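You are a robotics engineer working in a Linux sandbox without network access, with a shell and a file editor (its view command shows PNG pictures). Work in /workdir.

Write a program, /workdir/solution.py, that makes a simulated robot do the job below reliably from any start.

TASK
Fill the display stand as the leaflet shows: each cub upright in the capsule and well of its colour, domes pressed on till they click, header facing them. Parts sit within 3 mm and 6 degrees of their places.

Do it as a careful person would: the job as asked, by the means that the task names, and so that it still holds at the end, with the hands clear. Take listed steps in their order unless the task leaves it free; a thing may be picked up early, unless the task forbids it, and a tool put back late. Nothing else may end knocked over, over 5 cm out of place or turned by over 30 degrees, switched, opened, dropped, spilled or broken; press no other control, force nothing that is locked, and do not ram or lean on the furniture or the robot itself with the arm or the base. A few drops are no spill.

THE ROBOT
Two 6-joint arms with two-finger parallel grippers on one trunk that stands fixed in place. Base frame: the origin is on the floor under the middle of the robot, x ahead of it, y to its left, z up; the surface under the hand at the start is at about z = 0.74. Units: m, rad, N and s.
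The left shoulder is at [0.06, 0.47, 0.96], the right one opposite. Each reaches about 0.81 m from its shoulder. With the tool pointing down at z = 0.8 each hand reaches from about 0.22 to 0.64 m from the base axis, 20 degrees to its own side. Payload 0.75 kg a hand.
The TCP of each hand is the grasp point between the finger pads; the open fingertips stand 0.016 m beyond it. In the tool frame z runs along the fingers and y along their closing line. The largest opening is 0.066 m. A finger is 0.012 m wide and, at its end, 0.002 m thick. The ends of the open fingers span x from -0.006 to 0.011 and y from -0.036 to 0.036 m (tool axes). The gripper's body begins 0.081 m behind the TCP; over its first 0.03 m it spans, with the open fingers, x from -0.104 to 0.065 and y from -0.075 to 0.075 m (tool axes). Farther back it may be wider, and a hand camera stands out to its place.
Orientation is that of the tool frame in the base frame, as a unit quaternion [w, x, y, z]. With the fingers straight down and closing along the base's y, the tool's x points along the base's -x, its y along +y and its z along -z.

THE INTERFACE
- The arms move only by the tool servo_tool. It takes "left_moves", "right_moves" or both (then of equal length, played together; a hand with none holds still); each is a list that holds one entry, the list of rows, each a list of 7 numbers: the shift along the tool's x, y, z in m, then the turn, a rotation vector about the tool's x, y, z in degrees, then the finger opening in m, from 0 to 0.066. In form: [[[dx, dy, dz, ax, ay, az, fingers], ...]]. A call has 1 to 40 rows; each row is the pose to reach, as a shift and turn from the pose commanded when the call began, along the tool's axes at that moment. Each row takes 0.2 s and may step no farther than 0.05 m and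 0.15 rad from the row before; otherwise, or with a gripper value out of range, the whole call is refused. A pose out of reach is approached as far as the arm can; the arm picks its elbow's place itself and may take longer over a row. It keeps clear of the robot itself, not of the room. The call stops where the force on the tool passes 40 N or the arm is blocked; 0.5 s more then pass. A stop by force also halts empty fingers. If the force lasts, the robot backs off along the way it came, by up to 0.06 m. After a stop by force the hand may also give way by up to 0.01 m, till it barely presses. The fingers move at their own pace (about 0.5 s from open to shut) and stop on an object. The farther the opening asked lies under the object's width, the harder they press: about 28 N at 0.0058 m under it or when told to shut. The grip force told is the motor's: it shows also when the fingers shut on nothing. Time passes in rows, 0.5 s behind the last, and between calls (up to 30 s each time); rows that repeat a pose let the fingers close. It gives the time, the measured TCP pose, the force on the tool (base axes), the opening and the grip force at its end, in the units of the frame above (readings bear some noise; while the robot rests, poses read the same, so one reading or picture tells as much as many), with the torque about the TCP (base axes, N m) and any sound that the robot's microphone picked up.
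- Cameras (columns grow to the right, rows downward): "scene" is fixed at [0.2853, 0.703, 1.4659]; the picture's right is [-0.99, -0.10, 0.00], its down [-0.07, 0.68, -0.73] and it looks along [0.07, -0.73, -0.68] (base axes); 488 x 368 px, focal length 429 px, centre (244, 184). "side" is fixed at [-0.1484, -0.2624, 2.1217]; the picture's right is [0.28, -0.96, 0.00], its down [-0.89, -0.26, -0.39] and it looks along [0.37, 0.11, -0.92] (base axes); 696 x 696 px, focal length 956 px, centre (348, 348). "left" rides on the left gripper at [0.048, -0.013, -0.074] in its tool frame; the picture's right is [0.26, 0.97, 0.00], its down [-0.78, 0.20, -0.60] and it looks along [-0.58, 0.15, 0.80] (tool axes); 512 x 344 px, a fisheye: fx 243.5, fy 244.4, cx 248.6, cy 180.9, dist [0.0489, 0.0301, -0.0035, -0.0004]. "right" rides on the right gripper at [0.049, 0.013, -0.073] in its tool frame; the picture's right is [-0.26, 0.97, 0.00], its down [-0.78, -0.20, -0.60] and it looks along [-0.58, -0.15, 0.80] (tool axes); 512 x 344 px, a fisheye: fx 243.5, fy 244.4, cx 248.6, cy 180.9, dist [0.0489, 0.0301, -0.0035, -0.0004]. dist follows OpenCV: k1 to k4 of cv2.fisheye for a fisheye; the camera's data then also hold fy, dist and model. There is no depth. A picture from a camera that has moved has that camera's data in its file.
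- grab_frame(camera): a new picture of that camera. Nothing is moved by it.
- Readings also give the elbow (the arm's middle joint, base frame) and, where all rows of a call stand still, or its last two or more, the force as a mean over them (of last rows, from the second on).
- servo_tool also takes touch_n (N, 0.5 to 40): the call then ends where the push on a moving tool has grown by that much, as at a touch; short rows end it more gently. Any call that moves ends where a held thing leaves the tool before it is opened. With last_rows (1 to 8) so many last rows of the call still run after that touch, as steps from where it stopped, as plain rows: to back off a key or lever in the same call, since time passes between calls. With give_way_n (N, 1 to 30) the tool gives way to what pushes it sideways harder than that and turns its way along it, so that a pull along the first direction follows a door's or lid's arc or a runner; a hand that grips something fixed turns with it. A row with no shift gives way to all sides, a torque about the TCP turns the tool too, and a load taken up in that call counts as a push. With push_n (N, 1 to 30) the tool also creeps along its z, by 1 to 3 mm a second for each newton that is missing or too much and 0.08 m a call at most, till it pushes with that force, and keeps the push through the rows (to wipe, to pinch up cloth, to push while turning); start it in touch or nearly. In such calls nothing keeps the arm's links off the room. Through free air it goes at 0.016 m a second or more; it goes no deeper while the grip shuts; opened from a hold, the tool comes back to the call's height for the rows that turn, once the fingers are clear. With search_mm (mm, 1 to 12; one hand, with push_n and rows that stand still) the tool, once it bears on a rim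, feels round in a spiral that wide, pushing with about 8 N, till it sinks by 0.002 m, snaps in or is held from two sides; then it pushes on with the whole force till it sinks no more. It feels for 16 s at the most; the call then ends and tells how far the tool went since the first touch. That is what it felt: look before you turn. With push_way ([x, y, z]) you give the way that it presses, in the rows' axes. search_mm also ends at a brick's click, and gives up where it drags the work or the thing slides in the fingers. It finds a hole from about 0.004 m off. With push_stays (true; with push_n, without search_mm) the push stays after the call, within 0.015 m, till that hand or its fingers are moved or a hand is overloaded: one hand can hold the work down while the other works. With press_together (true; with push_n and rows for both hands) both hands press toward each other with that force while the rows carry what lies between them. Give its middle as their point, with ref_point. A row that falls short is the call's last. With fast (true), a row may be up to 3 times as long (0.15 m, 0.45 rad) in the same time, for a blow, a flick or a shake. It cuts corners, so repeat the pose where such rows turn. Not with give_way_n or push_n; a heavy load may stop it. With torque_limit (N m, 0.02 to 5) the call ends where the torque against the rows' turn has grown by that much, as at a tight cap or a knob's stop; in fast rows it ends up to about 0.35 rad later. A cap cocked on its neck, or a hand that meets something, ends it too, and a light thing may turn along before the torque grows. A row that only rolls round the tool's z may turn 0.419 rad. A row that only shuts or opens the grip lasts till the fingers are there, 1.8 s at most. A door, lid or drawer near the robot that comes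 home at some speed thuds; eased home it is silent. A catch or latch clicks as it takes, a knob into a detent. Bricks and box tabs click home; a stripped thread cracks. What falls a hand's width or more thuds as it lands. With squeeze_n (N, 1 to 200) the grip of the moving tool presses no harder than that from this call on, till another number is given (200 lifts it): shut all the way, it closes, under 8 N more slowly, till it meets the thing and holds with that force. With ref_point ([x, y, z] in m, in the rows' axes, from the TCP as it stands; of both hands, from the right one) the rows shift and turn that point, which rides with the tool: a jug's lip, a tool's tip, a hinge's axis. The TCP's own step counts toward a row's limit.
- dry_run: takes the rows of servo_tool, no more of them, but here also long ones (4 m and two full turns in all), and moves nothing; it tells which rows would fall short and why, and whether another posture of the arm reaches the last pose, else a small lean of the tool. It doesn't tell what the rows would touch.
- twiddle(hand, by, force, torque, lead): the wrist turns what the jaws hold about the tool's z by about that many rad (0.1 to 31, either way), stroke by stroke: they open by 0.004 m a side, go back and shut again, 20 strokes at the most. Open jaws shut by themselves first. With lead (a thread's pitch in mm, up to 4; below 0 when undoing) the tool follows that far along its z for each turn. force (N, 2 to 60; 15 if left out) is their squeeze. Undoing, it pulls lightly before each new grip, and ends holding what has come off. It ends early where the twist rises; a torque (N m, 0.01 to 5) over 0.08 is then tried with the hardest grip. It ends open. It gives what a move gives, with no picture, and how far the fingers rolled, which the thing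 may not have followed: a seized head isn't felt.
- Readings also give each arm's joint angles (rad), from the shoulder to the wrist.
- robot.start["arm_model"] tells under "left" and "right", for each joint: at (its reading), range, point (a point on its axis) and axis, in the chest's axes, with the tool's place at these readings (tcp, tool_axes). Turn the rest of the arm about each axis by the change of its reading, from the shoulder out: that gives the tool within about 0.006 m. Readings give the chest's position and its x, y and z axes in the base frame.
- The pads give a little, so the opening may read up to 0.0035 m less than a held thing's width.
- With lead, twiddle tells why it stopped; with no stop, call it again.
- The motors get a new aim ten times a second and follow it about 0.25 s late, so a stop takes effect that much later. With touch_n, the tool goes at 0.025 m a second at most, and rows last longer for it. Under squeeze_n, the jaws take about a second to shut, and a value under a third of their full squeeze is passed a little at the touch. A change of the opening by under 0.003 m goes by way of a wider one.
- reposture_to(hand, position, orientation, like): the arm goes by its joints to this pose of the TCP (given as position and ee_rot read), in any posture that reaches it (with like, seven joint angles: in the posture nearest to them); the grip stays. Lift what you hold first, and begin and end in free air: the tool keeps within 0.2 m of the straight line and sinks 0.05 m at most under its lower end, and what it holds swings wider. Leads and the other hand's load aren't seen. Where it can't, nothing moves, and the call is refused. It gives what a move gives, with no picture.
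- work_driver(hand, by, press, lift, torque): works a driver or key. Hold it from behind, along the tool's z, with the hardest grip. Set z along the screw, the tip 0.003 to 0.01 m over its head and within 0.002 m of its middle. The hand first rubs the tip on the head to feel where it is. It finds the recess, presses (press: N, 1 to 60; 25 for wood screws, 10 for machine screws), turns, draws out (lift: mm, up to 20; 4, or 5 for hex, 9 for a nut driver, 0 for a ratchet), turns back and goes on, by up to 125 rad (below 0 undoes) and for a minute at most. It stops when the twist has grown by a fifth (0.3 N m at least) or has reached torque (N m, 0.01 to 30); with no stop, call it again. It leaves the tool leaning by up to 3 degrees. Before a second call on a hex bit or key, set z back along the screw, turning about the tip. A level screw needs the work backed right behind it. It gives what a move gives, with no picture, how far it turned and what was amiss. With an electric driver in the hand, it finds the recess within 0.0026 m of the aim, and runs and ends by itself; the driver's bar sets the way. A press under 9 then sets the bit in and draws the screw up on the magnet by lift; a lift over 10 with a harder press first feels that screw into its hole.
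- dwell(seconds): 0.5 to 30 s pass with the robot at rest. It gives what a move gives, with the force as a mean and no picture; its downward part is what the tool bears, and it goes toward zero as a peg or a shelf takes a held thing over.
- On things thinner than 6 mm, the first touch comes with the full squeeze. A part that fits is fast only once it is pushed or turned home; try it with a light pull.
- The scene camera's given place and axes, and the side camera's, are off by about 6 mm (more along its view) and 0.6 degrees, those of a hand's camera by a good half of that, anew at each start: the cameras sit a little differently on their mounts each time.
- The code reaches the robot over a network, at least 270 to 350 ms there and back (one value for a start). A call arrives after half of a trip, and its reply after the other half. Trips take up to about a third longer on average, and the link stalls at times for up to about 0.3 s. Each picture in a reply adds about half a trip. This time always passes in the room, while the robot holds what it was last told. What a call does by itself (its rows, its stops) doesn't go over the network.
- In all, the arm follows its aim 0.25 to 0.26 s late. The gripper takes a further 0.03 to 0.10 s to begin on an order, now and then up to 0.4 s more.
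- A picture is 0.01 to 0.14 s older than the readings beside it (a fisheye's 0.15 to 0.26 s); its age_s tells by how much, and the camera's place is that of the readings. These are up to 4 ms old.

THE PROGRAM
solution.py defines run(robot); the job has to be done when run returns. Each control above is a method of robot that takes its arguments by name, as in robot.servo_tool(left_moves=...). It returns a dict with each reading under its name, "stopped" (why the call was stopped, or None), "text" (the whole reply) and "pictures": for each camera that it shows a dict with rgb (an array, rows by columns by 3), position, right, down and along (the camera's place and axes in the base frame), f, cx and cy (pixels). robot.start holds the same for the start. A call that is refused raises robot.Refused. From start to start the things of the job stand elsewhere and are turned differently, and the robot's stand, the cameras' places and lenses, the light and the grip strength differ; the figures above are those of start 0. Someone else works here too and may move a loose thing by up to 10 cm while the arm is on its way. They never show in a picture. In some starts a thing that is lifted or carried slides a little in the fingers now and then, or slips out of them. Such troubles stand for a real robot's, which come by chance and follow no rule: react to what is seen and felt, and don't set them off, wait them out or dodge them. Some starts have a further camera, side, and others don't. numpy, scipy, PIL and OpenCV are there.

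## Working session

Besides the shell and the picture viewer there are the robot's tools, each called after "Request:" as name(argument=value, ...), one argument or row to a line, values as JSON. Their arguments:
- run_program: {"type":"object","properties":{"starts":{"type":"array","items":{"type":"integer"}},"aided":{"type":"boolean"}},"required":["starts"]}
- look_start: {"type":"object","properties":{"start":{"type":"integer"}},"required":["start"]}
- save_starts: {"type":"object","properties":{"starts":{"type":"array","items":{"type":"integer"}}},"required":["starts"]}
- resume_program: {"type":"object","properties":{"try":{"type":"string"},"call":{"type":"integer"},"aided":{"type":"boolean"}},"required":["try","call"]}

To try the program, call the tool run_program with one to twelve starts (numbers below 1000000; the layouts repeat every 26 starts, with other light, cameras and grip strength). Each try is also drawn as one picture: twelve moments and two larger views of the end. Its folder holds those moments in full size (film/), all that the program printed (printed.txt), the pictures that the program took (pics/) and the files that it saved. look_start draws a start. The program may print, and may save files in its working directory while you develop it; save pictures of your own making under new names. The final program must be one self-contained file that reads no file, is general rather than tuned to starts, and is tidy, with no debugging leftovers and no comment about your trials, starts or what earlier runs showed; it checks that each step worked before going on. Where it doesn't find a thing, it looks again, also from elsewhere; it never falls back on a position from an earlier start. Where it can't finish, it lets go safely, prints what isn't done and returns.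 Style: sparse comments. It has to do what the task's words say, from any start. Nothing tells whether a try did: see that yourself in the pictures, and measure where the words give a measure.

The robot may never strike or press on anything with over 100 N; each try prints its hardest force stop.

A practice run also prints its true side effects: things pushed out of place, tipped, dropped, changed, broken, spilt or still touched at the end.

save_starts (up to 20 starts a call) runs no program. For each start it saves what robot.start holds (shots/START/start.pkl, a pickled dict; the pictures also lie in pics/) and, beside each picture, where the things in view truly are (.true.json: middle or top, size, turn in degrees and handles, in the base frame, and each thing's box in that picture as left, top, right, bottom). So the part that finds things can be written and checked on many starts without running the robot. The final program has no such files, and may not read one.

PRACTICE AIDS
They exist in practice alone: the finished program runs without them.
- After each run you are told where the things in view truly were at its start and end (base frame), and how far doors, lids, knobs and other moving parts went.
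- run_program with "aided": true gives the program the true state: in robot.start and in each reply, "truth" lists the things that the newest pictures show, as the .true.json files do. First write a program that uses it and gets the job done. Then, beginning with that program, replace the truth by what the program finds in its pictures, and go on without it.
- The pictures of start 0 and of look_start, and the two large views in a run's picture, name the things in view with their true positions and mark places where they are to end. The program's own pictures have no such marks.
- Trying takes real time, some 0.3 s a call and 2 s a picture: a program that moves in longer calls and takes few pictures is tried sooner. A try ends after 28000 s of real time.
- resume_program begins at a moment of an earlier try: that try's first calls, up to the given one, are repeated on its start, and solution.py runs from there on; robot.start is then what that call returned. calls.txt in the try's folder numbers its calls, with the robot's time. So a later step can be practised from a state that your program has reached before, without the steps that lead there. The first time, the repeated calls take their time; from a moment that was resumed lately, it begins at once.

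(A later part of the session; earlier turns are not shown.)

```bash
cd /workdir && ls && wc -l src/*.py && cat src/a_geom.py src/b_arm.py src/c_view.py
```

```text
build.sh
exp
pics
runs
shots
solution.py
src
start0
tools
v
  101 src/a_geom.py
  190 src/b_arm.py
  122 src/c_view.py
  203 src/d_fit.py
  142 src/e_shapes.py
  129 src/f_find.py
  247 src/g_plan.py
  151 src/h_scene.py
  275 src/i_job.py
 1560 total
"""Fills the capsule display stand: insert, cups, cubs, domes and header card, in the leaflet's order."""
import functools
import itertools

import cv2
import numpy as np
from scipy import ndimage
from scipy.optimize import least_squares
from scipy.spatial.distance import cdist
from scipy.spatial.transform import Rotation

DEG = np.pi / 180
UP = np.array([0.0, 0.0, 1.0])
TABLE = 0.74
inv, norm = np.linalg.inv, np.linalg.norm


class Trouble(Exception):
    """A step did not work."""


# ---------------------------------------------------------------- geometry

def about(axis, angle):
    """Rotations about a base axis, for one angle or many."""
    i, j = (axis + 1) % 3, (axis + 2) % 3
    rot = np.zeros(np.shape(angle) + (3, 3))
    rot[..., axis, axis] = 1
    rot[..., i, i] = rot[..., j, j] = np.cos(angle)
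    rot[..., j, i], rot[..., i, j] = np.sin(angle), -np.sin(angle)
    return rot


rx, ry, rz = (functools.partial(about, axis) for axis in range(3))


def pose(p=(0, 0, 0), rot=np.eye(3)):
    T = np.zeros(np.broadcast_shapes(np.shape(p)[:-1], rot.shape[:-2]) + (4, 4))
    T[..., :3, :3], T[..., :3, 3], T[..., 3, 3] = rot, p, 1
    return T


def flat(x, y, yaw=0.0, z=TABLE):
    return pose((x, y, z), rz(yaw))


def apply(T, points):
    """Points under one pose, or under each of many."""
    return np.asarray(points) @ np.swapaxes(T[..., :3, :3], -1, -2) + (T[:3, 3] if T.ndim == 2 else T[..., None, :3, 3])


def turn(vector):
    return cv2.Rodrigues(np.asarray(vector, float))[0]


def turn_vector(rot):
    return Rotation.from_matrix(rot).as_rotvec()


def twist(x):
    return pose(x[:3], turn(x[3:6]))


def untwist(T):
    return np.r_[T[:3, 3], turn_vector(T[:3, :3])]


def shifted(T, by):
    return pose(T[..., :3, 3] + by, T[..., :3, :3])


def apart(T, other):
    """The shift and the turn from another pose to this one, in base axes."""
    return np.r_[T[:3, 3] - other[:3, 3], turn_vector(T[:3, :3] @ other[:3, :3].T)]


def turned(T, angles):
    """A pose turned on the spot by each of some angles, in degrees."""
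    return pose(T[:3, 3], rz(np.array(angles) * DEG) @ T[:3, :3])


def yaw_of(T):
    return np.arctan2(T[1, 0], T[0, 0])


def tilt_of(T):
    return np.arccos(np.clip(T[2, 2], -1, 1))


def wrap(a):
    return (a + np.pi) % (2 * np.pi) - np.pi


def unit(v):
    return v / (norm(v, axis=-1, keepdims=True) + 1e-12)


def pointing(heading, lean=0.0):
    """Tool axes: fingers down and leaning towards heading, the camera behind them."""
    return rz(heading) @ ry(np.pi - lean)



# ---------------------------------------------------------------- arms

UPPER_ARM, ELBOW_BEND = np.hypot(0.3, 0.05955), np.arctan2(0.05955, 0.3)
FOREARM, HAND = 0.3, 0.1998
OPEN = 0.066
JOINT_LOW = np.array([-2.0, -1.6, 0.72, -1.9, 0.3, -2.95])
JOINT_HIGH = np.array([2.0, 1.16, 2.8, 1.9, 2.1, 2.95])
STIFFNESS = np.array([43, 265, 227, 10, 37, 10])
NOISE = np.random.default_rng(0).normal(size=(500, 6))


class Arm:
    """One arm. True joint angles are the motors' plus an offset; the left ones are mirrored to share one model."""

    def __init__(self, robot, side):
        self.robot, self.side, self.sign = robot, side, 1 if side == "left" else -1
        start = robot.start
        self.mirror = np.array([-self.sign, 1, 1, -self.sign, 1, -self.sign])
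        self.shoulder = np.round(np.add(start["chest position"], start["arm_model"][side]["point"][1]), 3)
        self.offset, self.opening, self.held, self.clicks, self.failed = np.zeros(6), OPEN, None, 0, []
        self.read(start)
        self.command = self.fk(self.motor)
        self.play = np.zeros(6)
        self.mount = self.given_mount = inv(self.command) @ camera_pose(start["pictures"][side])

    def fk(self, q):
        swing, lift, bend, roll, pitch, spin = np.moveaxis(q, -1, 0)
        upper, fore = rz(swing) @ ry(lift + ELBOW_BEND), rz(swing) @ ry(lift + bend)
        rot = fore @ rz(roll) @ ry(pitch) @ rz(spin)
        return pose(self.shoulder + upper[..., 2] * UPPER_ARM + fore[..., 2] * FOREARM + rot[..., 2] * HAND, rot)

    def ik(self, T):
        """Joint angles for one pose or many; the arm is stretched towards those out of reach."""
        w = T[..., :3, 3] - T[..., :3, 2] * HAND - self.shoulder
        far = np.clip(norm(w, axis=-1), 0.02, UPPER_ARM + FOREARM - 1e-9)
        swing = np.arctan2(w[..., 1], w[..., 0])
        lift = np.arctan2(np.hypot(w[..., 0], w[..., 1]), w[..., 2])
        lift = lift - np.arccos((UPPER_ARM ** 2 + far ** 2 - FOREARM ** 2) / (2 * UPPER_ARM * far))
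        bend = np.pi - np.arccos((UPPER_ARM ** 2 + FOREARM ** 2 - far ** 2) / (2 * UPPER_ARM * FOREARM))
        m = np.swapaxes(rz(swing) @ ry(lift + bend), -1, -2) @ T[..., :3, :3]
        return np.stack([swing, lift - ELBOW_BEND, bend + ELBOW_BEND, np.arctan2(m[..., 1, 2], m[..., 0, 2]),
                         np.arccos(np.clip(m[..., 2, 2], -1, 1)), np.arctan2(m[..., 2, 1], -m[..., 2, 0])], -1)

    def jacobian(self, q):
        return np.array([self.fk(q + 1e-5 * e)[:3, 3] - self.fk(q)[:3, 3] for e in np.eye(6)]).T / 1e-5

    def slack(self, T):
        """The least angle between a joint and its working limit at a pose."""
        motor = self.ik(T) - self.offset
        return np.minimum(motor - JOINT_LOW, JOINT_HIGH - motor).min(-1)

    def bearing(self, point):
        return np.arctan2(point[..., 1] - self.shoulder[1], point[..., 0] - self.shoulder[0])

    def read(self, reply):
        """Takes over the readings; the finer position reading refines the coarse joint readings."""
        q = np.delete(reply[self.side + "_joint angles"], 2) * self.mirror
        J, rest = self.jacobian(q), reply[self.side + "_position"] - self.fk(q)[:3, 3]
        self.motor = q + J.T @ np.linalg.solve(J @ J.T + 0.002 * np.eye(3), rest)
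        self.gap, self.force = reply[self.side + "_finger_gap"], np.array(reply[self.side + "_force"])
        self.reply, self.clicks = reply, self.clicks + ("snap" in str(reply.get("heard")))

    @property
    def tcp(self):
        return self.fk(self.motor + self.offset)

    def as_read(self, T):
        return self.fk(self.ik(T) - self.offset)

    @property
    def band(self):
        """Friction: a joint stands still while its command moves within a band of this width."""
        return np.array([0.57, 3.5 * self.polar(self.tcp)[0], 0.75, 0.15, 0.15, 0.5]) * DEG

    def send(self, commands, opening=None, **options):
        """Plays commanded poses as rows. False if the robot stopped or fell short on the way."""
        self.opening = self.opening if opening is None else float(np.clip(opening, 0, OPEN))
        commands, before, aims = list(commands), self.motor, self.ik(np.array([self.command, *commands]))
        while commands:
            rows, last = [], np.zeros(6)
            while len(rows) < min(40, len(commands)) and norm(last[3:]) < 2.4:
                k = len(rows)
                x = untwist(inv(self.command) @ commands[k])
                if norm(x[:3] - last[:3]) > 0.048 or norm(x[3:] - last[3:]) > 0.145:
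                    commands.insert(k, self.command @ twist((x + last) / 2))
                    continue
                rows.append([*x[:3].tolist(), *np.degrees(x[3:]).tolist(), self.opening])
                last = x
            self.read(self.robot.servo_tool(**{self.side + "_moves": [rows]}, **options))
            self.command, commands = commands[len(rows) - 1], commands[len(rows):]
            if self.reply["stopped"] or "out of reach" in self.reply["text"]:
                self.command, self.play = self.fk(self.motor), np.zeros(6)
                return False
        self.track_play(np.diff(aims, axis=0), self.motor - before)
        return True

    def track_play(self, steps, moved):
        """Keeps where each joint's command lies in its band, from -1 to 1."""
        half, net = self.band / 2, steps.sum(0)
        slid = (np.abs(moved) > 0.15 * DEG) & (moved * net > 0)
        seen = np.where(slid, np.sign(moved), np.clip(self.play + (net - moved) / half, -1, 1))
        for step in steps:
            self.play = np.clip(self.play + step / half, -1, 1)
        self.play = np.where(np.abs(steps).sum(0) < np.abs(net) + 0.1 * DEG, seen, self.play)

    def polar(self, T):
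        """A pose as the wrist's distance and bearing from the shoulder, height, relative heading, lean and roll."""
        wrist = T[:3, 3] - T[:3, 2] * HAND
        heading, roll = np.arctan2(-T[0, 1], T[1, 1]), np.arcsin(T[2, 1])
        lean = np.arctan2(-T[2, 0], -T[2, 2])
        return np.array([norm((wrist - self.shoulder)[:2]), self.bearing(wrist), T[2, 3],
                         wrap(heading - self.bearing(wrist)), lean, roll])

    def from_polar(self, polar):
        far, bearing, z, heading, lean, roll = np.moveaxis(polar, -1, 0)
        rot = rz(bearing + heading) @ rx(roll) @ pointing(0.0, lean)
        p = self.shoulder + far[..., None] * rz(bearing)[..., 0] + rot[..., 2] * HAND
        p[..., 2] = z
        return pose(p, rot)

    def sweep(self, stations, step=0.035):
        """Poses through polar stations, a row apart, easing in and out."""
        stations = np.array(stations)
        s = np.linspace(0, len(stations) - 1, 20 * len(stations))
        fine = np.array([np.interp(s, range(len(stations)), column) for column in stations.T]).T
        poses = self.from_polar(fine)
        change = np.maximum(norm(np.diff(poses[:, :3, 3], axis=0), axis=1),
                            0.2 * norm(np.diff(poses[:, :3, :3], axis=0), axis=(1, 2)))
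        along = np.r_[0, np.cumsum(change + 1e-9)]
        s = np.linspace(0, 1, int(1.3 * along[-1] / step) + 3)[1:]
        s = (0.6 * s * s * (3 - 2 * s) + 0.4 * s) * along[-1]
        return self.from_polar(np.array([np.interp(s, along, column) for column in fine.T]).T)

    def follow(self, poses, opening=None):
        return self.send([self.as_read(T) for T in poses] + [self.as_read(poses[-1])], opening)

    def nudge(self, shift, **options):
        """Shifts the command, in base axes."""
        count = int(norm(shift) / 0.008) + 1
        shares = np.minimum(np.arange(1, count + 3) / count, 1)
        return self.send([shifted(self.command, s * np.array(shift)) for s in shares], **options)

    def miss(self, goal):
        """The shift and the turn that would take the hand to a pose."""
        goal, here = self.as_read(goal), self.fk(self.motor)
        return goal[:3, 3] - here[:3, 3], turn_vector(goal[:3, :3] @ here[:3, :3].T)

    def command_for(self, wanted, rot):
        """The command with given axes that, for all the doubt about the friction, best shifts the hand as wanted."""
        gaps = np.array([1 - self.play, -1 - self.play])[:, None] * self.band / 2
        upper, lower = gaps + NOISE[:32].reshape(2, 16, 6) * (0.2 * np.abs(gaps) + 0.03 * DEG)
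        command, aim, shift = pose(self.command[:3, 3], rot), self.ik(self.command), wanted
        for spread in (0.006, 0.002, 0.0007, 0.0002):
            shifts = shift + spread * NOISE[:, :3] * (np.arange(len(NOISE)) > 0)[:, None]
            step = (self.ik(shifted(command, shifts)) - aim)[:, None]
            moved = np.maximum(step - upper, 0) + np.minimum(step - lower, 0)
            reached = self.fk(self.motor + moved)[..., :3, 3] - self.fk(self.motor)[:3, 3]
            cost = ((reached - wanted) ** 2 @ (1, 1, 0.4)).mean(1) + 0.002 * ((shifts - wanted) ** 2).sum(1)
            shift = shifts[cost.argmin()]
        return shifted(command, shift)

    def steer(self, goal, turning=False, **options):
        """Takes the hand straight to a pose or, without turning, to its position."""
        wanted, rot = self.miss(goal)[0], self.command[:3, :3]
        if turning:
            move = self.ik(goal) - self.offset - self.motor
            slack = (np.clip(move / (0.2 * DEG), -1, 1) - self.play) * self.band / 2
            rot = self.fk(self.ik(self.command) + move + slack)[:3, :3]
        last = self.command_for(wanted, rot)
        first = self.command_for(0.003 * unit(wanted), self.command[:3, :3]) if norm(wanted) > 0.007 else last
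        way = untwist(inv(first) @ last)
        shares = np.linspace(0, 1, int(np.ceil(max(norm(way[:3]), 0.2 * norm(way[3:])) / 0.008)) + 1)
        return self.send([first @ twist(s * way) for s in shares] + [last] * 3, **options)

    def settle(self, goal, within, tries=3):
        """Steers until the hand is that near a position, or twice that in height."""
        for _ in range(tries):
            if norm(self.miss(goal)[0] * (1, 1, 0.5)) > within and not self.steer(goal):
                return False
        return True

    def bear_down(self, force):
        """Adds to the downward push of a hand that rests on something, without pushing it sideways."""
        J = self.jacobian(self.motor)
        return self.nudge(-force * (J / STIFFNESS) @ J[2])

    def grip(self, opening, **options):
        return self.send([self.command] * 3, opening, **options)


# ---------------------------------------------------------------- pictures

def camera_pose(picture):
    u, _, v = np.linalg.svd(np.c_[picture["right"], picture["down"], picture["along"]])
    return pose(picture["position"], u @ v)


def sample(image, uv, how=cv2.INTER_LINEAR):
    points = np.asarray(uv, np.float32).reshape(-1, 2)
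    padded = np.zeros((-(-len(points) // 1024) * 1024 or 1024, 2), np.float32)
    padded[:len(points)] = points
    out = cv2.remap(image, padded.reshape(-1, 1024, 2), None, how, borderMode=cv2.BORDER_REPLICATE)
    return out.reshape((-1,) + image.shape[2:])[:len(points)].reshape(uv.shape[:-1] + image.shape[2:])


class Lens:
    def __init__(self, picture):
        self.size = np.array(picture["rgb"].shape[1::-1])
        self.focal = np.array([picture["f"], picture.get("fy", picture["f"])])
        self.centre = np.array([picture["cx"], picture["cy"]])
        self.fisheye = picture.get("model") == "fisheye"
        if self.fisheye:
            self.angles = np.linspace(0, 1.6, 1601)
            self.radii = self.angles * np.polyval(np.r_[picture["dist"][::-1], 1], self.angles ** 2)

    def project(self, points):
        if not self.fisheye:
            return self.centre + self.focal * points[..., :2] / np.maximum(points[..., 2:], 1e-6)
        off = np.hypot(points[..., 0], points[..., 1]) + 1e-12
        radius = np.interp(np.arctan2(off, points[..., 2]), self.angles, self.radii)
        return self.centre + self.focal * points[..., :2] * (radius / off)[..., None]

    def rays(self, uv):
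        xy = (np.asarray(uv, float) - self.centre) / self.focal
        radius = norm(xy, axis=-1, keepdims=True) + 1e-12
        angle = np.interp(radius, self.radii, self.angles) if self.fisheye else np.arctan(radius)
        return np.concatenate([np.sin(angle) * xy / radius, np.cos(angle)], -1)

    def inside(self, uv):
        within = ((uv > 1) & (uv < self.size - 2)).all(-1)
        return within & (norm(uv - self.centre, axis=-1) < 1.12 * self.focal[0])


HUES = {"pink": 336, "blue": 214, "yellow": 47, "green": 145, "purple": 283}
COLOURS = ("pink", "blue", "yellow")
CHROMA = np.array([[1, 0], [-0.5, 0.866], [-0.5, -0.866]], np.float32)
# Two convex pieces of a finger: x, distance outside the opening, z.
FINGER = 0.001 * np.array([
    [(-1.5, 0, 16.4), (8.3, 0, 16.4), (8.3, 2.3, 16.4), (-1.5, 2.3, 16.4),
     (-27, 6, -56), (23, 6, -56), (23, 33, -56), (-27, 33, -56)],
    [(19, 5, -36), (19, 24, -36), (29, 5, -47), (29, 26, -47), (31, 6, -54), (31, 28, -54),
     (-27, 6, -70), (24, 40, -70)]])


def finger_points(points, gap, side):
    return (np.asarray(points) + (0, gap / 2, 0)) * (1, side, 1)


class View:
    """One picture, white-balanced on the grey table, with the place it was taken from."""

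    def __init__(self, picture, arm=None, white=None):
        self.lens, self.arm, self.given, self.cache = Lens(picture), arm, camera_pose(picture), {}
        self.correction = np.eye(4)
        if arm:
            self.gap, self.motor = arm.gap, arm.ik(self.given @ inv(arm.given_mount))
            if np.abs(self.motor - arm.motor).max() > 0.01:
                self.motor = arm.motor
        self.white = self.table_colour(picture["rgb"]) if white is None else white
        self.rgb = picture["rgb"].astype(np.float32) / self.white.astype(np.float32)

    @property
    def pose(self):
        return self.correction @ self.arm.fk(self.motor + self.arm.offset) @ self.arm.mount if self.arm else self.given

    def project(self, points):
        return self.lens.project(apply(inv(self.pose), points))

    def on_level(self, uv, z):
        camera = self.pose
        rays = self.lens.rays(uv) @ camera[:3, :3].T
        return camera[:3, 3] + rays * ((z - camera[2, 3]) / np.minimum(rays[..., 2], -1e-3))[..., None]

    def table_colour(self, rgb):
        x, y = np.meshgrid(np.arange(0.22, 0.7, 0.01), np.arange(-0.5, 0.55, 0.01))
        uv = self.project(np.stack([x, y, 0 * x + TABLE], -1).reshape(-1, 3))
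        pixels = sample(rgb.astype(np.float32), uv[self.clear(uv)]) + 1
        pixels = pixels[pixels.sum(1) > np.percentile(pixels.sum(1), 35)]
        return np.median(pixels / pixels.mean(1, keepdims=True), 0) * np.percentile(pixels.mean(1), 35)

    def clear(self, uv):
        """Which picture points are neither outside nor behind the fingers."""
        if self.arm and "fingers" not in self.cache:
            mask = np.zeros(self.lens.size[::-1], np.uint8)
            s = np.linspace(0, 1, 7)[:, None, None, None]
            for piece, side in itertools.product(FINGER, (-1, 1)):
                corners = apply(inv(self.arm.mount), finger_points(piece, self.gap, side))
                chords = self.lens.project(s * corners + (1 - s) * corners[:, None]).round().astype(np.int32)
                for i, j, k in itertools.combinations(range(len(piece)), 3):
                    cv2.fillPoly(mask, [np.r_[chords[:, i, j], chords[:, j, k], chords[:, k, i]]], 255)
            self.cache["fingers"] = cv2.dilate(mask, np.ones((5, 5), np.uint8))
        inside = self.lens.inside(uv)
        return inside & (sample(self.cache["fingers"], uv) < 128) if self.arm else inside

    def image(self, name, blur=0):
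        """How much each pixel shows of a colour, of light, of darkness or of a dome's bluish haze."""
        if (name, blur) not in self.cache:
            light = self.rgb.mean(-1)
            if blur:
                image = cv2.GaussianBlur(self.image(name), (0, 0), blur)
            elif name in HUES:
                chroma = self.rgb @ (CHROMA @ rz(HUES[name] * DEG)[:2, :2]).astype(np.float32)
                image = np.maximum(chroma[..., 0] - np.abs(chroma[..., 1]), 0) / (cv2.blur(light, (25, 25)) + 0.25)
            elif name == "glass":
                tint = (self.rgb - light[..., None]) / (light[..., None] + 0.1) - np.float32([-0.05, 0.02, 0.03])
                image = np.minimum(light, 0.65) - 0.2 * np.log(norm(cv2.GaussianBlur(tint, (0, 0), 0.8), axis=-1) + 0.03)
            else:
                image = {"light": light, "dark": -light, "no red": -self.rgb[..., 0], "no blue": -self.rgb[..., 2]}[name]
            self.cache[name, blur] = image
        return self.cache[name, blur]
```

```bash
cd /workdir && cat src/d_fit.py src/e_shapes.py
```

```text
# ---------------------------------------------------------------- fitting shapes to edges

class Edge:
    """Model points where an image falls outwards, has a thin ridge, or steps either way."""

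    def __init__(self, image, points, along, outward, kind="fall"):
        self.image, self.points, self.kind = image, np.asarray(points, float), kind
        self.along, self.outward = (np.broadcast_to(v, self.points.shape) for v in (along, outward))

    def only(self, keep):
        return Edge(self.image, self.points[keep], self.along[keep], self.outward[keep], self.kind)

    def moved(self, T):
        return Edge(self.image, apply(T, self.points), self.along @ T[:3, :3].T, self.outward @ T[:3, :3].T, self.kind)

    def seen(self, lens, C):
        uv, ahead, out = (lens.project(apply(C, self.points + 1e-4 * d)) for d in (0, self.along, self.outward))
        normal = unit((ahead - uv)[:, ::-1] * (1, -1))
        return uv, normal * np.where(((out - uv) * normal).sum(1) < 0, -1, 1)[:, None]


def joined(edges):
    groups = {}
    for edge in edges:
        groups.setdefault((edge.image, edge.kind), []).append((edge.points, edge.along, edge.outward))
    return [Edge(image, *map(np.concatenate, zip(*parts)), kind) for (image, kind), parts in groups.items()]


def straight(image, a, b, outward, count, margin=0.08, kind="fall"):
    a, b = np.asarray(a, float), np.asarray(b, float)
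    return Edge(image, a + np.linspace(margin, 1 - margin, count)[:, None] * (b - a), unit(b - a), outward, kind)


def around(count):
    a = np.linspace(0, 2 * np.pi, count, endpoint=False)
    return np.c_[np.cos(a), np.sin(a), 0 * a]


def circle(image, centre, radius, count, kind="fall"):
    out = around(count)
    return Edge(image, centre + radius * out, np.cross(UP, out), out, kind)


def lathe(profile, count=72):
    return np.concatenate([r * around(count) + z * UP for r, z in profile])


def outline(image, cloud, eye, count, kind="fall"):
    """The silhouette of a convex cloud of points."""
    view = unit(cloud.mean(0) - eye)
    side = unit(np.cross(view, np.eye(3)[np.abs(view).argmin()]))
    out = around(count) @ np.array([side, np.cross(view, side), view])
    rays = cloud - eye
    points = cloud[((rays @ out.T) / (rays @ view)[:, None]).argmax(0)]
    along = np.cross(view, out)
    return Edge(image, points, along, unit(np.cross(along, points - eye)), kind)


def box_outline(image, boxes, eye, spacing, least, kind="fall"):
    """The silhouette of boxes, each given by two corners."""
    edges = []
    for box, along, (i, j) in itertools.product(boxes, range(3), np.ndindex(2, 2)):
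        u, v = (along + 1) % 3, (along + 2) % 3
        out = np.zeros(3)
        out[[u, v]] = 2 * i - 1, 2 * j - 1
        ends = box.copy()
        ends[:, u], ends[:, v] = box[i, u], box[j, v]
        if ((eye - ends[0]) * out > 0).sum() == 1:
            count = max(int(norm(ends[1] - ends[0]) / spacing) + 1, least)
            edges.append(straight(image, *ends, out, count, 0.5 / count, kind))
    edge = joined(edges)[0]
    reach = (boxes[:, :, None] - eye) / (edge.points + 0.0003 * edge.outward - eye + 1e-12)
    return edge.only(~(reach.min(1).max(-1) < reach.max(1).min(-1)).any(0))


def lumps_outline(names, centres, radii, eye):
    """The silhouettes of each colour in a cluster of ellipsoids."""
    edges, origins = [], (eye - centres) / radii
    for name, centre, radius, e in zip(names, centres, radii, origins):
        side = unit(np.cross(e, np.eye(3)[np.abs(e).argmin()]))
        ring = around(int(8 + 2600 * radius.max())) @ np.array([side, np.cross(unit(e), side), e])
        ring = e / (e @ e) + np.sqrt(max(1 - 1 / (e @ e), 0)) * ring
        points, out = centre + radius * ring, unit(ring / radius)
        rays = (points + 0.0003 * out - eye)[:, None] / radii
        nearest = -(rays * origins).sum(-1) / (rays * rays).sum(-1)
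        covered = (norm(origins + nearest[..., None] * rays, axis=-1) < 1) & ((nearest < 1) | (names == name))
        if name:
            edges.append(Edge(name, points, np.cross(out, points - eye), out).only(~covered.any(1)))
    return joined(edges)


def response(view, edge, uv, normal, width):
    image = view.image(edge.image, 0.6 * width)
    inner, outer = (sample(image, uv + s * width * normal) for s in (-1.5, 1.5))
    if edge.kind == "ridge":
        return 2 * sample(image, uv) - inner - outer
    return inner - outer if edge.kind == "fall" else np.abs(inner - outer)


def trace(view, edges, C, reach, masked=True):
    """Finds the edges within reach pixels. Returns model points, found places, normals and how many were in view."""
    steps = np.arange(-reach - 2, reach + 2.01, 0.5)
    found, in_view = [], 0
    for edge in edges:
        uv, normal = edge.seen(view.lens, C)
        line = uv[:, None] + normal[:, None] * steps[:, None]
        profile = sample(view.image(edge.image), line, cv2.INTER_CUBIC)
        order = 2 if edge.kind == "ridge" else 1
        gain = -5 * ndimage.gaussian_filter1d(profile, 1.0 + order, axis=1, order=order, mode="nearest")
        gain = np.abs(gain) if edge.kind == "step" else gain
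        k = (gain * np.exp(-0.5 * (steps / reach) ** 2))[:, 4:-4].argmax(1) + 4
        a, b, c = (gain[np.arange(len(k)), k + d] for d in (-1, 0, 1))
        shift = steps[k] + 0.25 * np.clip((c - a) / np.maximum(2 * b - a - c, 1e-6), -2, 2)
        place = uv + normal * shift[:, None]
        clear = view.clear(uv) & view.clear(place) if masked else view.lens.inside(uv)
        good = clear & (b > 0.025) & (b > 0.93 * np.maximum(a, c))
        found.append((edge.points[good], place[good], normal[good]))
        in_view += clear.sum()
    return (*map(np.concatenate, zip(*found)), in_view)


def misses(lens, C, traced):
    points, place, normal = traced[:3]
    return ((lens.project(apply(C, points)) - place) * normal).sum(1)


def softened(miss, scale):
    """Residuals whose squares sum to a Cauchy loss, so that stray edges count little."""
    return np.sign(miss) * scale * np.sqrt(np.log1p((miss / scale) ** 2))


def solve(residuals, count, rounds=12):
    return least_squares(residuals, np.zeros(count), x_scale=0.01, method="lm",
                         max_nfev=rounds * (count + 1), xtol=1e-4, ftol=1e-4).x


def finger_edges(gap):
    corners = 0.001 * np.array([(-1.46, 0, 16.45), (8.27, 0, 16.35), (-21.42, 5.44, -40),
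                                (8.27, 2.31, 16.35), (15.73, 17.52, -20)])
    edges = []
    for side in (-1, 1):
        a, b, c, d, e = finger_points(corners, gap, side)
        edges += [straight("dark", a, a + 0.76 * (c - a), (-1, 0, 0), 16), straight("dark", a, b, UP, 7, 0.25),
                  straight("dark", d, d + 0.9 * (e - d), (0, side, 0), 14, 0.11)]
    return joined(edges)


def find_mount(arm, views):
    """Sets where the hand camera truly sits, from the fingertips in its pictures."""
    lens, C = views[0].lens, inv(arm.given_mount)
    shifts = 0.001 * np.array(list(itertools.product(range(-8, 9), range(-8, 9), range(-16, 17))))
    score = 0
    for edge in finger_edges(views[0].gap):
        uv = lens.project(apply(C, edge.points) - shifts[:, None])
        score += np.clip(response(views[0], edge, uv, edge.seen(lens, C)[1], 1.5), -0.3, 0.3).sum(1)
    x = np.r_[shifts[score.argmax()], 0, 0, 0]
    for reach in (4, 3, 2):
        traced = [trace(view, finger_edges(view.gap), inv(twist(x)) @ C, reach, False) for view in views]
        x = x + solve(lambda d: np.concatenate([softened(misses(lens, inv(twist(x + d)) @ C, t), reach / 5)
                                                for t in traced] + [(x + d) / 0.02]), 6)
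    arm.mount = arm.given_mount @ twist(x)


def search(view, shape, poses, span):
    """Shifts each pose on the level to where the shape's edges answer best. Returns them, the best first."""
    step = max(0.0015, span / 12)
    ticks = np.arange(-span, span + step / 2, step)
    shifts, to_camera, found = np.stack(np.meshgrid(ticks, ticks, [0.0]), -1).reshape(-1, 3), inv(view.pose), []
    for T in poses:
        C, score = to_camera @ T, np.zeros(len(shifts))
        width = float(np.clip(np.round(1.6 * step * view.lens.focal[0] / norm(C[:3, 3])) / 2, 1, 4))
        for edge in shape(inv(C)[:3, 3]):
            uv = view.lens.project(apply(C, edge.points) + (shifts @ to_camera[:3, :3].T)[:, None])
            gain = np.clip(response(view, edge, uv, edge.seen(view.lens, C)[1], width), -0.15, 0.15)
            score += (gain * view.clear(uv)).sum(1)
        found.append((score.max(), shifted(T, shifts[score.argmax()])))
    return [T for _, T in sorted(found, key=lambda item: -item[0])]


def prior(shift, rotation, axes=np.eye(3)):
    """Weights for a pose that is expected within so many mm along, and degrees about, three axes."""
    return np.kron(np.eye(2), axes.T) / np.r_[0.001 * np.array(shift), DEG * np.array(rotation)][:, None]


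def fit(views, shape, T, weights, reaches=(5, 3, 2), anchor=None):
    """Refines a pose on the edges, held to anchor by weights.
    Returns the pose, the share of the edges in view that fit, and the traced edges."""
    anchor, cameras = T if anchor is None else anchor, [inv(view.pose) for view in views]

    def moved(x):
        return pose(T[:3, 3] + x[:3], turn(x[3:]) @ T[:3, :3])

    def residuals(x):
        return np.concatenate([softened(misses(view.lens, C @ moved(x), t), reach / 4)
                               for view, C, t in zip(views, cameras, traced)] + [0.7 * weights @ apart(moved(x), anchor)])

    for reach in reaches:
        traced = [trace(view, shape(inv(C @ T)[:3, 3]), C @ T, reach) for view, C in zip(views, cameras)]
        T = moved(solve(residuals, 6))
    hits = sum(np.exp(-misses(view.lens, C @ T, t) ** 2).sum() for view, C, t in zip(views, cameras, traced))
    return T, hits / max(sum(t[3] for t in traced), 20), traced


# ---------------------------------------------------------------- the parts
# Each part's frame lies under its middle, with z up and the display's front towards -y.

PITCH = 0.068
INSERT = np.array([0.102, 0.027, 0.014])
STAND = 0.001 * np.array([[(-110, -44.4, 0), (110, 44.4, 8)], [(-107.7, -43.8, 8), (107.7, 21.2, 13)],
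                          [(-106.7, 29, 8), (-90, 43, 38)], [(90, 29, 8), (106.7, 43, 38)]])
CUP = lathe([(0.0247 * np.sqrt(1 - ((z - 0.02) / 0.022) ** 2), z) for z in np.linspace(0, 0.0183, 12)] + [(0.0204, 0.0233)])
DOME = lathe([(0.025, 0)] + [(0.025 * np.cos(a), 0.005 + 0.025 * np.sin(a)) for a in np.linspace(0, np.pi / 2, 16)])
CARD = np.array([0.1, 0.0015, 0.11])
HEAD = np.array([0, 0, 0.0229])
FLOWER = np.array([0, 0, 0.0344])
# Head, snout, ears, arms and feet, then the body, then the flower: centre and radii.
CUB = 0.001 * np.array(
    [(0, 0, 22.9, 12.1, 10, 10.7), (0, -9.7, 20, 3.8, 1.8, 2.6)]
    + [(s * x, *rest) for s in (-1, 1) for x, *rest in
       ((10.1, 0, 28.7, 2.5, 1.9, 3), (8, -0.8, 9.1, 2.1, 2.2, 2.5), (4.5, -5.3, 2.3, 2.5, 2.6, 2.1))]
    + [(0, 0, 6, 6.3, 5.8, 7), (0, 0, 34.4, 4, 4, 2.2)]
    + [(-3.4 * y, 3.4 * x, 34.4, 2.9, 2.9, 2.2) for x, y, _ in around(5)])
# A colour fades into shade this far inside the true outline.
FADING = {"pink": 0.0, "blue": 0.0003, "yellow": 0.0002}


def well(colour):
    return np.array([(COLOURS.index(colour) - 1) * PITCH, 0, 0])


def stand_edges(eye):
    return [box_outline("no red", STAND, eye, 0.005, 8), box_outline("green", STAND, eye, 0.015, 5)]


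def insert_edges(eye):
    x, y, z = INSERT
    edges = []
    for colour in COLOURS:
        edges += [circle(colour, well(colour) + z * UP, 0.0244, 40, "ridge"),
                  circle(colour, well(colour) + 0.006 * UP, 0.0127, 20)]
    for s in (-1, 1):
        edges += [straight("light", (-x, s * y, z), (x, s * y, z), (0, s, 0), 30, 0.03),
                  straight("light", (s * x, -y, z), (s * x, y, z), (s, 0, 0), 10)]
    return joined(edges)


def cup_edges(colour, eye, seated):
    """In its well, a cup's outline is lost in the well's ring of the same colour."""
    lip = [circle("dark", 0.0237 * UP, 0.0196, 48), circle("light", 0.0233 * UP, 0.02045, 48, "ridge")]
    return lip if seated else lip + [outline(colour, CUP, eye, 60)]


def cub_edges(colour, eye):
    names = np.array([colour] * 8 + [""] + ["purple"] * 6)
    return lumps_outline(names, CUB[:, :3], CUB[:, 3:] - FADING[colour] * (names == colour)[:, None], eye)


def dome_edges(eye):
    return [outline("glass", DOME, eye, 90)]


def card_edges(eye):
    x, y, z = CARD
    return [box_outline("no blue", np.array([[(-x, -y, 0), (x, y, z)]]), eye, 0.004, 1, "step")]


def rim(x, y):
    return [(s * (x - 6), 0, 6, y, 0, 16) for s in (-1, 1)] + [(0, s * (y - 6), x, 6, 0, 16) for s in (-1, 1)]


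# Upright blocks that enclose each kind of thing: x, y, half length, half width, rounding and top, in mm.
BLOCKS = {
    "stand": [(0, 0, 110, 44.4, 0, 8), (0, -11.3, 107.7, 32.5, 0, 13), (-98.4, 36, 8.4, 7, 0, 38),
              (98.4, 36, 8.4, 7, 0, 38)],
    "insert": [(0, 0, 102, 27, 0, 14)],
    "cup": [(0, 0, 0, 0, 24.5, 23)],
    "cub": [(0, 0, 0, 0, 12.5, 37)],
    "dome": [(0, 0, 0, 0, 25, 15), (0, 0, 0, 0, 22, 23), (0, 0, 0, 0, 16, 30)],
    "card": [(0, 0, 100, 2, 0, 110)],
    "holder": [(0, 0, 60, 26, 0, 24)],
    "leaflet": [(0, 0, 215, 100 - 16 * k, 0, 45 * (k + 1)) for k in range(6)],
    "cup tray": rim(100, 135),
    "cub tray": rim(95, 55),
}
ROUND = ("cup", "dome")
CLOUDS = {"cup": CUP, "dome": DOME,
          "cub": (CUB[:, None, :3] + CUB[:, None, 3:] * unit(np.array(list(np.ndindex(3, 3, 3))) - 1.0)).reshape(-1, 3)}


class Thing:
    def __init__(self, kind, colour="", T=None):
        self.kind, self.colour, self.T = kind, colour, T
        self.sizes = 0.001 * np.array(BLOCKS[kind])
        self.in_hand, self.mounted, self.clicked, self.absent = None, False, False, []

    def __str__(self):
        return f"{self.colour} {self.kind}".strip()

    def edges(self, eye):
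        if self.kind == "cup":
            return cup_edges(self.colour, eye, self.mounted)
        if self.kind == "cub":
            return cub_edges(self.colour, eye)
        return {"stand": stand_edges, "insert": insert_edges, "dome": dome_edges, "card": card_edges}[self.kind](eye)

    @property
    def height(self):
        return self.sizes[:, 5].max()

    @property
    def reach(self):
        """How far the thing extends from its upright axis."""
        return (norm(np.abs(self.sizes[:, :2]) + self.sizes[:, 2:4], axis=1) + self.sizes[:, 4]).max()

    def middle(self, T=None):
        return apply(self.T if T is None else T, self.height / 2 * UP)

    def blocks(self, T=None):
        """Rows of x, y, yaw, half length, half width, rounding, bottom and top."""
        T = self.T if T is None else T
        if tilt_of(T) > 25 * DEG and self.kind in CLOUDS:
            x, y, z = self.middle(T)
            return np.array([(x, y, 0, 0, 0, max(self.reach, self.height / 2), z - self.reach, z + self.reach)])
        rows = []
        for x, y, length, width, rounding, top in self.sizes:
            x, y, z = apply(T, (x, y, top / 2))
            rows.append((x, y, yaw_of(T), length, width, rounding, z - top / 2, z + top / 2))
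        return np.array(rows)

    def footprint(self):
        half = (np.abs(self.sizes[:, :2]) + self.sizes[:, 2:4]).max(0)
        return np.array([(*self.middle()[:2], yaw_of(self.T), *half, self.sizes[0, 4], TABLE, TABLE + self.height)])

    def resting(self, rot, floor):
        """The thing with other axes, its middle over the same spot and its lowest point on the floor."""
        T = pose(self.middle() - rot[:, 2] * self.height / 2, rot)
        return shifted(T, (floor - apply(T, CLOUDS.get(self.kind, [0 * UP]))[:, 2].min()) * UP)

    def underside(self):
        if self.kind in CLOUDS:
            return np.r_[self.reach * around(12), self.reach * around(12) + self.height * UP]
        length, width = self.sizes[0, 2:4]
        return np.array(list(itertools.product(np.linspace(-length, length, 15), (-width, 0, width), [0])))
```

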